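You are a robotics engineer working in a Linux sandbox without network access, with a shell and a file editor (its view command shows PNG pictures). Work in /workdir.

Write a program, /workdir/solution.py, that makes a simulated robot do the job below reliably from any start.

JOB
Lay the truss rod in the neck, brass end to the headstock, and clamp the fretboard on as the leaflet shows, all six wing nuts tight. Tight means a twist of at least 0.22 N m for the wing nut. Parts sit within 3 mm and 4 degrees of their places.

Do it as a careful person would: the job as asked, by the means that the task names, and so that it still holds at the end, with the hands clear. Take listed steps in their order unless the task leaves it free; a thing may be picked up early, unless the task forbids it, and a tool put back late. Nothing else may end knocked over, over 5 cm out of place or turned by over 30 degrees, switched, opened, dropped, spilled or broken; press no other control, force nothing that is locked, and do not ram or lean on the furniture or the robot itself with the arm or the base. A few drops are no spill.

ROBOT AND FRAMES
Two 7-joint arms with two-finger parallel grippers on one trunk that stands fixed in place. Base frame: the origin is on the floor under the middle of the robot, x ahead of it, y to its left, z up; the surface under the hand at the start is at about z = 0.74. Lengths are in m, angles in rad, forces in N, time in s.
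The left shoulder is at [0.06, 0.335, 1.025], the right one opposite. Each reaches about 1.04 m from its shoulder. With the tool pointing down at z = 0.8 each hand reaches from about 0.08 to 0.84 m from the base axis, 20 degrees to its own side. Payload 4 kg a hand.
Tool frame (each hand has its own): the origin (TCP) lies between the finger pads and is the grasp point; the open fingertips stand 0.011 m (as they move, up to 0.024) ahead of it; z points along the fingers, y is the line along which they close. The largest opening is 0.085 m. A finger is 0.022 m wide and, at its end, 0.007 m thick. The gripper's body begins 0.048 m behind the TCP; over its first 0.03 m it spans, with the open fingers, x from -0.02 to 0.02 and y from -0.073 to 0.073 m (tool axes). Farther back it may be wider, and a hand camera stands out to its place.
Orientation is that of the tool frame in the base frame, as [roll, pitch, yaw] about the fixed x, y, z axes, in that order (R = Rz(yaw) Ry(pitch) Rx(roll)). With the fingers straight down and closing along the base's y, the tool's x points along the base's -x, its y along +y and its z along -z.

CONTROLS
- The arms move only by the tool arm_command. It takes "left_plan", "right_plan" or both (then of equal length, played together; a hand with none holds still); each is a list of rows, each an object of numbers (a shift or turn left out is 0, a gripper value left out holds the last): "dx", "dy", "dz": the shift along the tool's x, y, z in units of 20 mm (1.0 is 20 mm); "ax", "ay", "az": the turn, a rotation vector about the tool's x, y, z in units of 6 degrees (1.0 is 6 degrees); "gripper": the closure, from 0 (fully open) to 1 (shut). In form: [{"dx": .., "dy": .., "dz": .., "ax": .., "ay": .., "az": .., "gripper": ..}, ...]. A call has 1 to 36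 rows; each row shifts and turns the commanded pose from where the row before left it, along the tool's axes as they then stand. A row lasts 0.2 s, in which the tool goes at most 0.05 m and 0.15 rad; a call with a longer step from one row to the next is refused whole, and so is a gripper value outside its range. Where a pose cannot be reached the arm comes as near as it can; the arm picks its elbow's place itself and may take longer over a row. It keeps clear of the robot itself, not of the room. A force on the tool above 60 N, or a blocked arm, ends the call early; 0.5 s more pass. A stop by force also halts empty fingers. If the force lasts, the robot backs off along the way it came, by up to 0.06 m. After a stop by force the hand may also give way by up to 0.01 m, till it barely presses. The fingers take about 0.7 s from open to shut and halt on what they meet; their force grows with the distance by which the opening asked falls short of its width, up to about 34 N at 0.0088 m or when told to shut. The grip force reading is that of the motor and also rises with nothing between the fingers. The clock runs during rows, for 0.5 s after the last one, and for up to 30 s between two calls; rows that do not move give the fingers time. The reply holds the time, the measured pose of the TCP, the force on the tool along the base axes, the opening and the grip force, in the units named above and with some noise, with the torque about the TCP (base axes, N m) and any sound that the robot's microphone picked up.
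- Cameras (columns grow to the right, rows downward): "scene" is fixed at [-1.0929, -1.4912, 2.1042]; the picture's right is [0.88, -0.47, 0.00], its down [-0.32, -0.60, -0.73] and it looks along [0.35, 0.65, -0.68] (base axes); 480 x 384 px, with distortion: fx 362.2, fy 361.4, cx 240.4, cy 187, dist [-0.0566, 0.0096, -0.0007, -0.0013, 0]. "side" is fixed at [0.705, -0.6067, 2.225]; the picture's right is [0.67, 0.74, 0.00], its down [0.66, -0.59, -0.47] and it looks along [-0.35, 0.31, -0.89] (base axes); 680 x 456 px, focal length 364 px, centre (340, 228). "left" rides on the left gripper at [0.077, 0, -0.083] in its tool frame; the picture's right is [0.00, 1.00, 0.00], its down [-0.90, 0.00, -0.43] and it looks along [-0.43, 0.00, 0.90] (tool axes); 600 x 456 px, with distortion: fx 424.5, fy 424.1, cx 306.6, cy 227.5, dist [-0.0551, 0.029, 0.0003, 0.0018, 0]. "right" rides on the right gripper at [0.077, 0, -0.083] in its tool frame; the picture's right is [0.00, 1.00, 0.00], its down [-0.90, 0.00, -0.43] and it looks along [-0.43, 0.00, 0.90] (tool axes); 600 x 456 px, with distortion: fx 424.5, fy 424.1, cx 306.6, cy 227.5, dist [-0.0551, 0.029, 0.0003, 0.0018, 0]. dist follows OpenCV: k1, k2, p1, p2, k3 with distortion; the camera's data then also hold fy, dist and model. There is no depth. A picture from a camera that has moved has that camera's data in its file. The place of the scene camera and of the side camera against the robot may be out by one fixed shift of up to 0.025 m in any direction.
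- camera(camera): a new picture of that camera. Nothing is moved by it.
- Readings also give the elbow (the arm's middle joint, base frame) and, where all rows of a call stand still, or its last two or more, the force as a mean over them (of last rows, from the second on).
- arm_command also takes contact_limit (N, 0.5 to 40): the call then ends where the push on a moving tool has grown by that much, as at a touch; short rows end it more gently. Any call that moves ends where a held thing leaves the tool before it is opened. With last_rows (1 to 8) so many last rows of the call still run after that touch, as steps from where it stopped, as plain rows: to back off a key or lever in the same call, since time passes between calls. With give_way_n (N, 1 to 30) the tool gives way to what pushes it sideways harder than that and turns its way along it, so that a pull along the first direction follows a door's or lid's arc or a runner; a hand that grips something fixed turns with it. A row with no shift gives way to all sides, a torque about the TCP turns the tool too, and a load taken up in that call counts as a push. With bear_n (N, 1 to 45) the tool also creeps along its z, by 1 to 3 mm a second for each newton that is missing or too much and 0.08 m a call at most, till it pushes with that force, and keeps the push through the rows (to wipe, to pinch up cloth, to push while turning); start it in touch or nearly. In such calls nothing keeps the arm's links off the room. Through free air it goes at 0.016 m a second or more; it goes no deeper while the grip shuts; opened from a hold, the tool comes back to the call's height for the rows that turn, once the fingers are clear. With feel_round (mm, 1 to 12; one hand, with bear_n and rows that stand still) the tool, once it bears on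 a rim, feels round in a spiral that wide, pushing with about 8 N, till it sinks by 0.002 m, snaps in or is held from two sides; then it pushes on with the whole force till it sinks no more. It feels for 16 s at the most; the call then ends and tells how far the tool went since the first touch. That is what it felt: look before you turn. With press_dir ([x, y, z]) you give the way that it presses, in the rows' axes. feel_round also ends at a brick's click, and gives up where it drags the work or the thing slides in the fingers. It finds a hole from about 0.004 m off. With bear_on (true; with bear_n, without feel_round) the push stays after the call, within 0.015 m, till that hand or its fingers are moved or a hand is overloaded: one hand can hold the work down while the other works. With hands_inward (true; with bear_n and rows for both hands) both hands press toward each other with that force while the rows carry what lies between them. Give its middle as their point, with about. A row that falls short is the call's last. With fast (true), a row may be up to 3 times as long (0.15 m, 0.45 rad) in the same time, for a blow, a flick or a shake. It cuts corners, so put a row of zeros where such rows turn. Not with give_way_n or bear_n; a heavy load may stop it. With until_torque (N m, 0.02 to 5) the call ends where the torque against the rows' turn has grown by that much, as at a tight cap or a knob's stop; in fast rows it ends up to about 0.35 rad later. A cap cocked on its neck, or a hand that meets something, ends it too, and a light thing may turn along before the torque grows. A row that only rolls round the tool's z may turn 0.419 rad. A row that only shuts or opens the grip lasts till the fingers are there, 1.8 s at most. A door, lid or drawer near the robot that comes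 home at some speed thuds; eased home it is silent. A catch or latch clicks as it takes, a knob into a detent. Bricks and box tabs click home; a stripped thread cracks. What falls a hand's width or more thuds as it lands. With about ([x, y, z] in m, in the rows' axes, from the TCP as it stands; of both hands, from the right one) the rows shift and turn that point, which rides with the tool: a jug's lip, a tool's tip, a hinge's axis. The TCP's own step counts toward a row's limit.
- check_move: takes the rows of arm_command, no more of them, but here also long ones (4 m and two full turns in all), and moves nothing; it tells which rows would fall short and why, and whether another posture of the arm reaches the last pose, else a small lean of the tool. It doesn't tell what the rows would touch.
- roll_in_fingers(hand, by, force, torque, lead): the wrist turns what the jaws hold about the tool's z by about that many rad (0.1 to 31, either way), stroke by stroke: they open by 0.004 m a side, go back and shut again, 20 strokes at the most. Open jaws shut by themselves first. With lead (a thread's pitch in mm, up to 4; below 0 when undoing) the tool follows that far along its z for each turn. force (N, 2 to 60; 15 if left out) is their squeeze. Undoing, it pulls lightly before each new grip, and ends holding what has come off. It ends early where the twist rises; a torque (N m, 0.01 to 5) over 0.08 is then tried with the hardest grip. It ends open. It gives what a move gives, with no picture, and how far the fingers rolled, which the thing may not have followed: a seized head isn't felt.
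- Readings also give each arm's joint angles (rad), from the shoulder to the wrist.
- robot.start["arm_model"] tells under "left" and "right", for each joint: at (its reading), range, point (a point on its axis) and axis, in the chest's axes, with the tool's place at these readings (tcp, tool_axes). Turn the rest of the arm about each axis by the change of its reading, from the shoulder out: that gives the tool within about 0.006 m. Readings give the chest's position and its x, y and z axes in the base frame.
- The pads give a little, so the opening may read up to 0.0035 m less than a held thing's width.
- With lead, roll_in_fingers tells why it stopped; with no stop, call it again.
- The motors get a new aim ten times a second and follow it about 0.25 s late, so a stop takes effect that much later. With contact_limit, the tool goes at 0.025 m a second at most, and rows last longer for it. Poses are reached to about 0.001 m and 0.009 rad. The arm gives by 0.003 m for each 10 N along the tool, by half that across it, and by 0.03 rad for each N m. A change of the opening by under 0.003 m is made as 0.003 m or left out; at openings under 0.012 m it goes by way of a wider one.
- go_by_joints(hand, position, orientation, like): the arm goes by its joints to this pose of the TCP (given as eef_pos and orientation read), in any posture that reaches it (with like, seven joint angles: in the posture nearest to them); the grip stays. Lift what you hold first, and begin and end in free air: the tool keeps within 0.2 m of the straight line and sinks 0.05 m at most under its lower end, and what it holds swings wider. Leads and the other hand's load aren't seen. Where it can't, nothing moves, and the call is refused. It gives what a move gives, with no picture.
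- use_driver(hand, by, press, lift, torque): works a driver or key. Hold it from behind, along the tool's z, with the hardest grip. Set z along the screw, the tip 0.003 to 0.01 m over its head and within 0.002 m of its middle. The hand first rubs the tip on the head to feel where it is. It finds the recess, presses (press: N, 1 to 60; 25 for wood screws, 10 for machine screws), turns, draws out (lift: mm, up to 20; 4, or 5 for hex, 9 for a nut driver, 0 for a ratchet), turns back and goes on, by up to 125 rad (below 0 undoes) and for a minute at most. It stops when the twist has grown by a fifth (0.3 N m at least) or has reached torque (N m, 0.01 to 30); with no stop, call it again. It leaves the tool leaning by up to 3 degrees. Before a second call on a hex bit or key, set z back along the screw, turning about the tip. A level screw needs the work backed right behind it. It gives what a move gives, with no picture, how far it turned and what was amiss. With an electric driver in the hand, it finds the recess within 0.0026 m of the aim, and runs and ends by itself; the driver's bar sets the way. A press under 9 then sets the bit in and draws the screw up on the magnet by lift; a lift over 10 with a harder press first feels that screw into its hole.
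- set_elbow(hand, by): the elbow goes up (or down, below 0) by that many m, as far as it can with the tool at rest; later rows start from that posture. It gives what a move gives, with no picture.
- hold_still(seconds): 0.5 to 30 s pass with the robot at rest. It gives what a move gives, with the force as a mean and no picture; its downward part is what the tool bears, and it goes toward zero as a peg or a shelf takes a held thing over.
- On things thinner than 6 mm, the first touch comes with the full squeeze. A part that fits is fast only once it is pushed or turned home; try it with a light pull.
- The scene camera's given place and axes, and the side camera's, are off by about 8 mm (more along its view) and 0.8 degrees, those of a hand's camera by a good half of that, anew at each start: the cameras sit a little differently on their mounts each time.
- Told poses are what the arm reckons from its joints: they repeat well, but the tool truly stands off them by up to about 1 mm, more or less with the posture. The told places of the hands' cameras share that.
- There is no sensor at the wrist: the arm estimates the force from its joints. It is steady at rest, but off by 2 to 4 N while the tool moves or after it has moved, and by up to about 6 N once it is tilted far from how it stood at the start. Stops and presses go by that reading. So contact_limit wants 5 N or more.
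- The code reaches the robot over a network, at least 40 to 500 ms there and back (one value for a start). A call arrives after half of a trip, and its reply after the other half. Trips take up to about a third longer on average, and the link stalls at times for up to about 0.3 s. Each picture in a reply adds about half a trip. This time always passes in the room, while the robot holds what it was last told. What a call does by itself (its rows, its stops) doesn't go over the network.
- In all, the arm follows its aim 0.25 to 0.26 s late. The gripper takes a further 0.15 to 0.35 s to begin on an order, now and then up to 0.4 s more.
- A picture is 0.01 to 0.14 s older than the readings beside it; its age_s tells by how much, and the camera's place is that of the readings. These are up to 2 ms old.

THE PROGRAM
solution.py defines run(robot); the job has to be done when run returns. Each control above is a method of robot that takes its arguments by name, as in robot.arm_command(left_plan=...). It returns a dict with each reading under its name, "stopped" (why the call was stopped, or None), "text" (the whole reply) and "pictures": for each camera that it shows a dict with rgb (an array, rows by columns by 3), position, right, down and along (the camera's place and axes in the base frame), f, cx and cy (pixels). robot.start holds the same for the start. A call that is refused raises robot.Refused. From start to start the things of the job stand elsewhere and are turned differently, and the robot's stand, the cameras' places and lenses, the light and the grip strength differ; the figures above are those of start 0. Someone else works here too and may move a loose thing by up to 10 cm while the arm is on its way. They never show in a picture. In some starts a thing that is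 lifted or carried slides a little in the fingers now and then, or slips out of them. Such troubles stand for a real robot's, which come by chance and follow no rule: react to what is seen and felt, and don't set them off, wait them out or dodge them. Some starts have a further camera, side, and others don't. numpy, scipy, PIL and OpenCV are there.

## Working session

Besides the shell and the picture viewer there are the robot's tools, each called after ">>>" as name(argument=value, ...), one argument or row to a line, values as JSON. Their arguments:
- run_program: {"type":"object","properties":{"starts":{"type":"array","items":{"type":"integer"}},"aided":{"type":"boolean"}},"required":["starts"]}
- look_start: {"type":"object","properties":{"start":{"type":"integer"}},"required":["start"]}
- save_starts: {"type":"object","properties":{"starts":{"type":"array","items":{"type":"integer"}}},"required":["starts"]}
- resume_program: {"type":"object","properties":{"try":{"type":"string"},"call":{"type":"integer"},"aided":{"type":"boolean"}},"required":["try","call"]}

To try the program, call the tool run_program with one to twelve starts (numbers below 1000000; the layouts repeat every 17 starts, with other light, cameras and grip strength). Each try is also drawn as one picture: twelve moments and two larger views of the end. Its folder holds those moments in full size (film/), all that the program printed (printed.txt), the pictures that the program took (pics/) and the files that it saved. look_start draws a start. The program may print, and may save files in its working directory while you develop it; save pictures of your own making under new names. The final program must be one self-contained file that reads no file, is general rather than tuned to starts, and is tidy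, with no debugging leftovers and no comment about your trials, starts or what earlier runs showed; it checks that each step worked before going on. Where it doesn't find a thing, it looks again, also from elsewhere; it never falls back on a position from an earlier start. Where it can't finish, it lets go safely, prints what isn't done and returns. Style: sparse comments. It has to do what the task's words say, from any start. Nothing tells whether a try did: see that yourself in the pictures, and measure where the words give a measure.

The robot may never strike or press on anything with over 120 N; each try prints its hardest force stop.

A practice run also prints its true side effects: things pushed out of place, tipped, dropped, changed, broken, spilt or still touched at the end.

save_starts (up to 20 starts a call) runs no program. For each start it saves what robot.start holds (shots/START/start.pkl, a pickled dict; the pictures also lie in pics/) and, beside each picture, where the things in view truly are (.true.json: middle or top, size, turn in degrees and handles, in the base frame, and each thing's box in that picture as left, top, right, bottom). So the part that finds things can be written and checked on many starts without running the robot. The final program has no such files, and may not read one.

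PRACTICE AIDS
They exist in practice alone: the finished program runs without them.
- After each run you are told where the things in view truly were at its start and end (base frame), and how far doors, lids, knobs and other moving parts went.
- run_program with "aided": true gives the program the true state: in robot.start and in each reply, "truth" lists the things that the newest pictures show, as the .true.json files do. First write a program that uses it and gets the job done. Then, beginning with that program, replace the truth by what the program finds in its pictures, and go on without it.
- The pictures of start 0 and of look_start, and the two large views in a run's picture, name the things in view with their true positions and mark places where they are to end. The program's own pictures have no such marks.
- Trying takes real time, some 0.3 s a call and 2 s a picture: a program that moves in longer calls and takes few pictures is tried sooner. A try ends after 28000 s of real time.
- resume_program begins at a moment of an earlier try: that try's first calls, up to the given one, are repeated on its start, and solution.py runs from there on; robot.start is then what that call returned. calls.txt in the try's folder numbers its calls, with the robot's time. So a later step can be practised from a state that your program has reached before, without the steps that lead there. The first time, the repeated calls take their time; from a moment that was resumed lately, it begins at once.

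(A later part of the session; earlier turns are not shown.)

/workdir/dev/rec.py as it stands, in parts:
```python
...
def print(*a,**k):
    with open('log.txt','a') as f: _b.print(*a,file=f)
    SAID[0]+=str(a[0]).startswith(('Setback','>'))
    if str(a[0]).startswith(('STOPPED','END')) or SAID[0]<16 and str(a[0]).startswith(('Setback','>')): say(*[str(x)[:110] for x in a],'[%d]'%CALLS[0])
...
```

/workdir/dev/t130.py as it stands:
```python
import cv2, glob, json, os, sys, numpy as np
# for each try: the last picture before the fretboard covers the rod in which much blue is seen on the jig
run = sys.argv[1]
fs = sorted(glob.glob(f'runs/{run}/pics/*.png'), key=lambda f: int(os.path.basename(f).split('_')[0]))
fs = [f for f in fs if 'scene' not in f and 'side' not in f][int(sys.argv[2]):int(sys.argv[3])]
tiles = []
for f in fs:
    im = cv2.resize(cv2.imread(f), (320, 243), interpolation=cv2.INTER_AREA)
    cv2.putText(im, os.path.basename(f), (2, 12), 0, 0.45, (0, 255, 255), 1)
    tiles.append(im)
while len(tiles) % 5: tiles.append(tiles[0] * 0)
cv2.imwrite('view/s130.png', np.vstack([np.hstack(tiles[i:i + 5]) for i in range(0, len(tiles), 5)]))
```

```bash
cd /workdir && ls runs/089_start179/pics/*.png | wc -l; python3 - <<'E'
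import glob, os
fs = sorted(glob.glob('runs/089_start179/pics/*.png'), key=lambda f: int(os.path.basename(f).split('_')[0]))
fs = [f for f in fs if 'scene' not in f and 'side' not in f]
print([(i, os.path.basename(f)[:-4]) for i, f in enumerate(fs)][60::6])
E
python3 dev/t130.py 089_start179 105 140
```

```text
185
[(60, '364_right'), (66, '416_left'), (72, '470_left'), (78, '530_right'), (84, '565_right'), (90, '603_left'), (96, '661_right'), (102, '731_right'), (108, '779_right'), (114, '847_left'), (120, '885_right'), (126, '927_right'), (132, '997_right'), (138, '1032_right'), (144, '1060_left'), (150, '1091_left'), (156, '1117_right'), (162, '1147_right'), (168, '1179_left'), (174, '1205_right'), (180, '1240_left')]
```

View /workdir/view/s130.png

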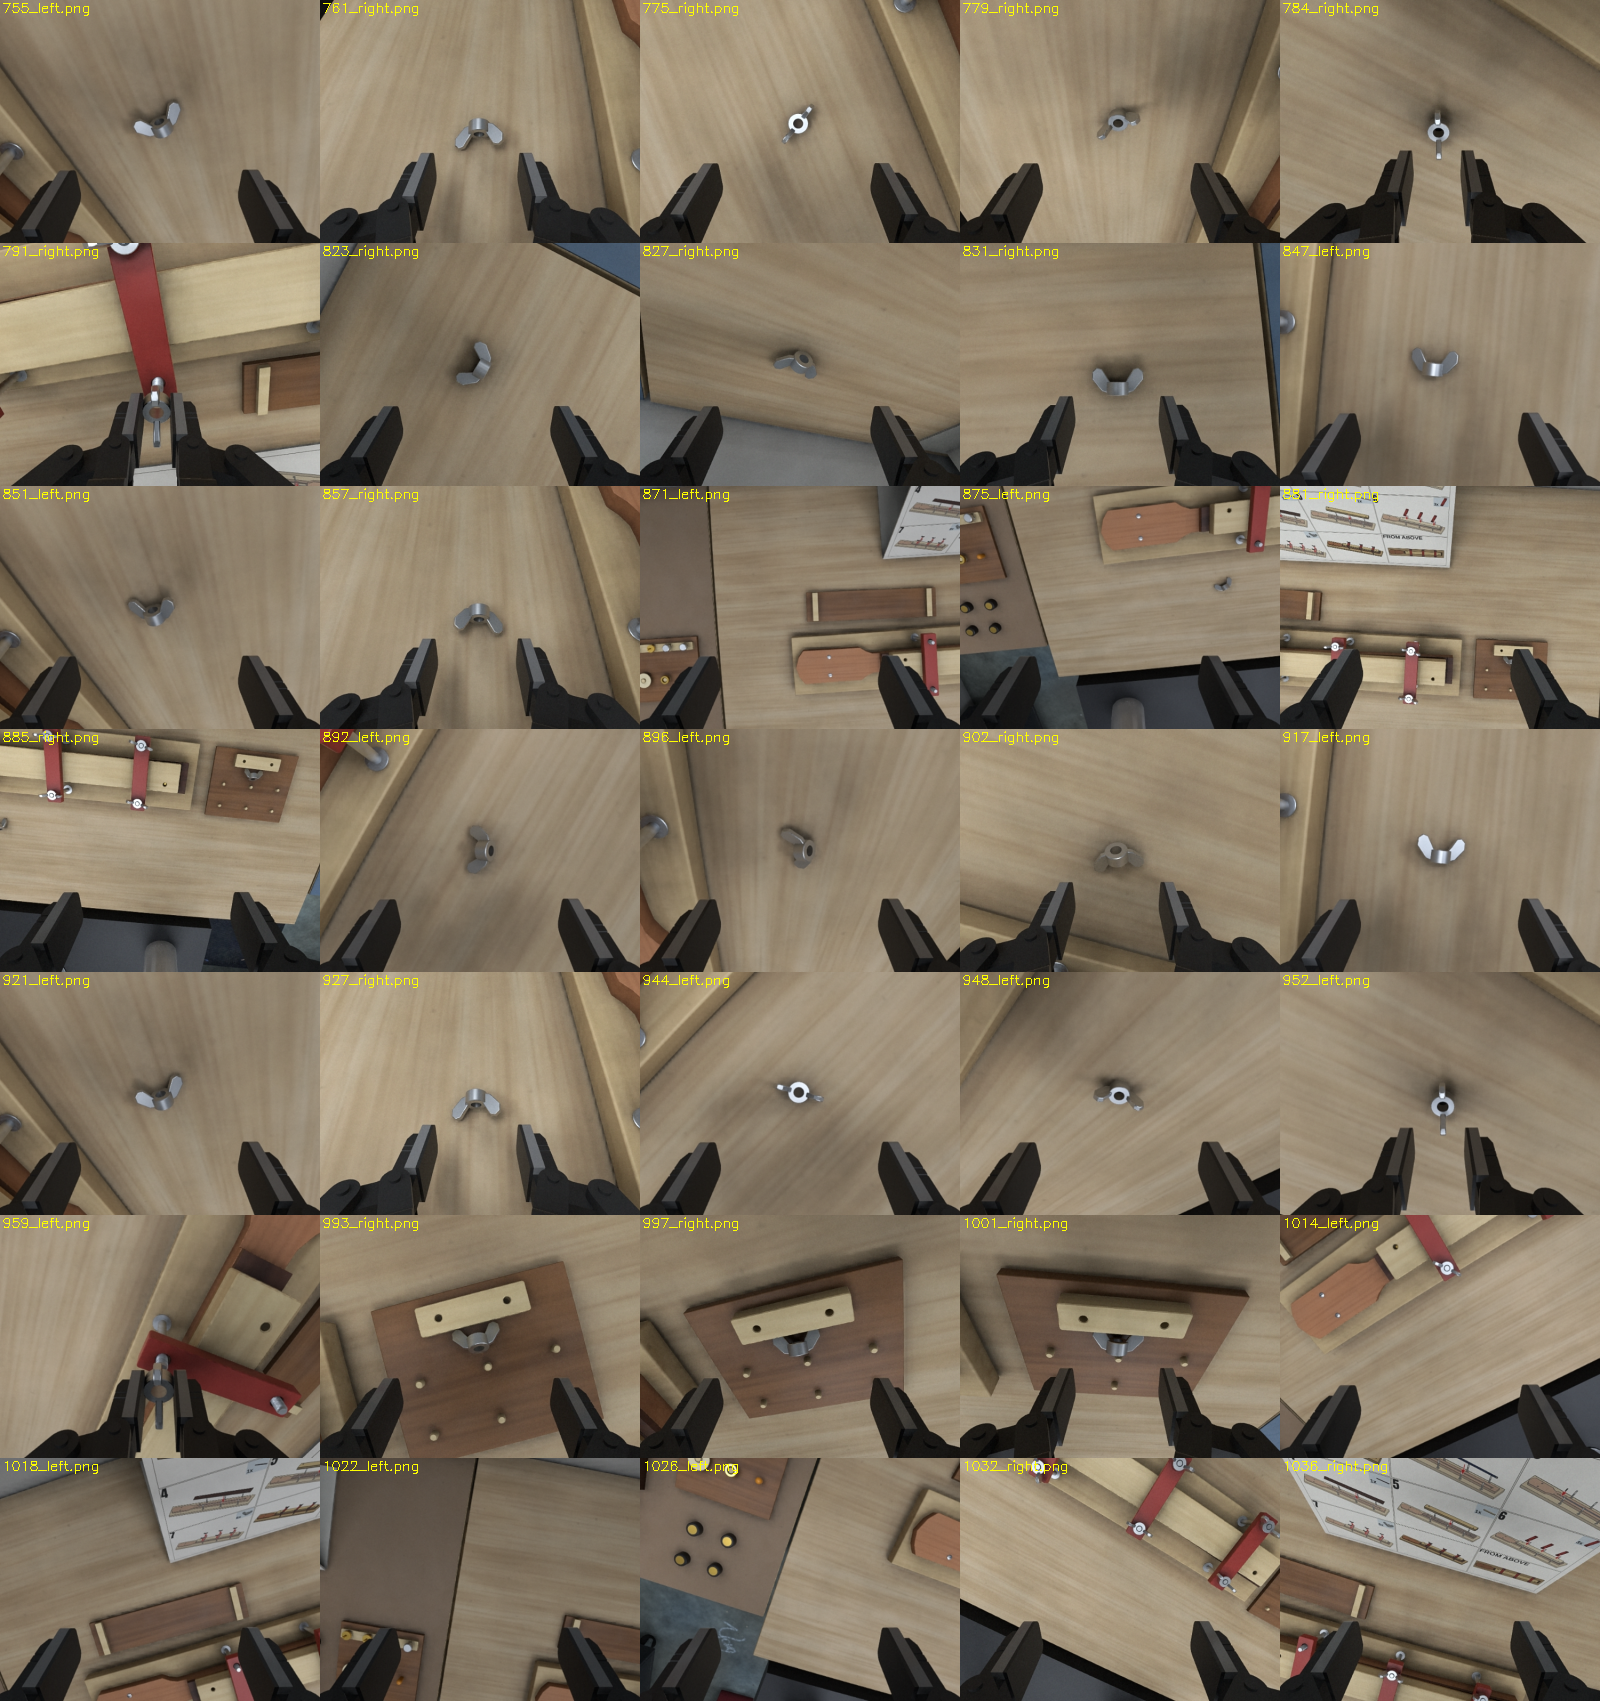

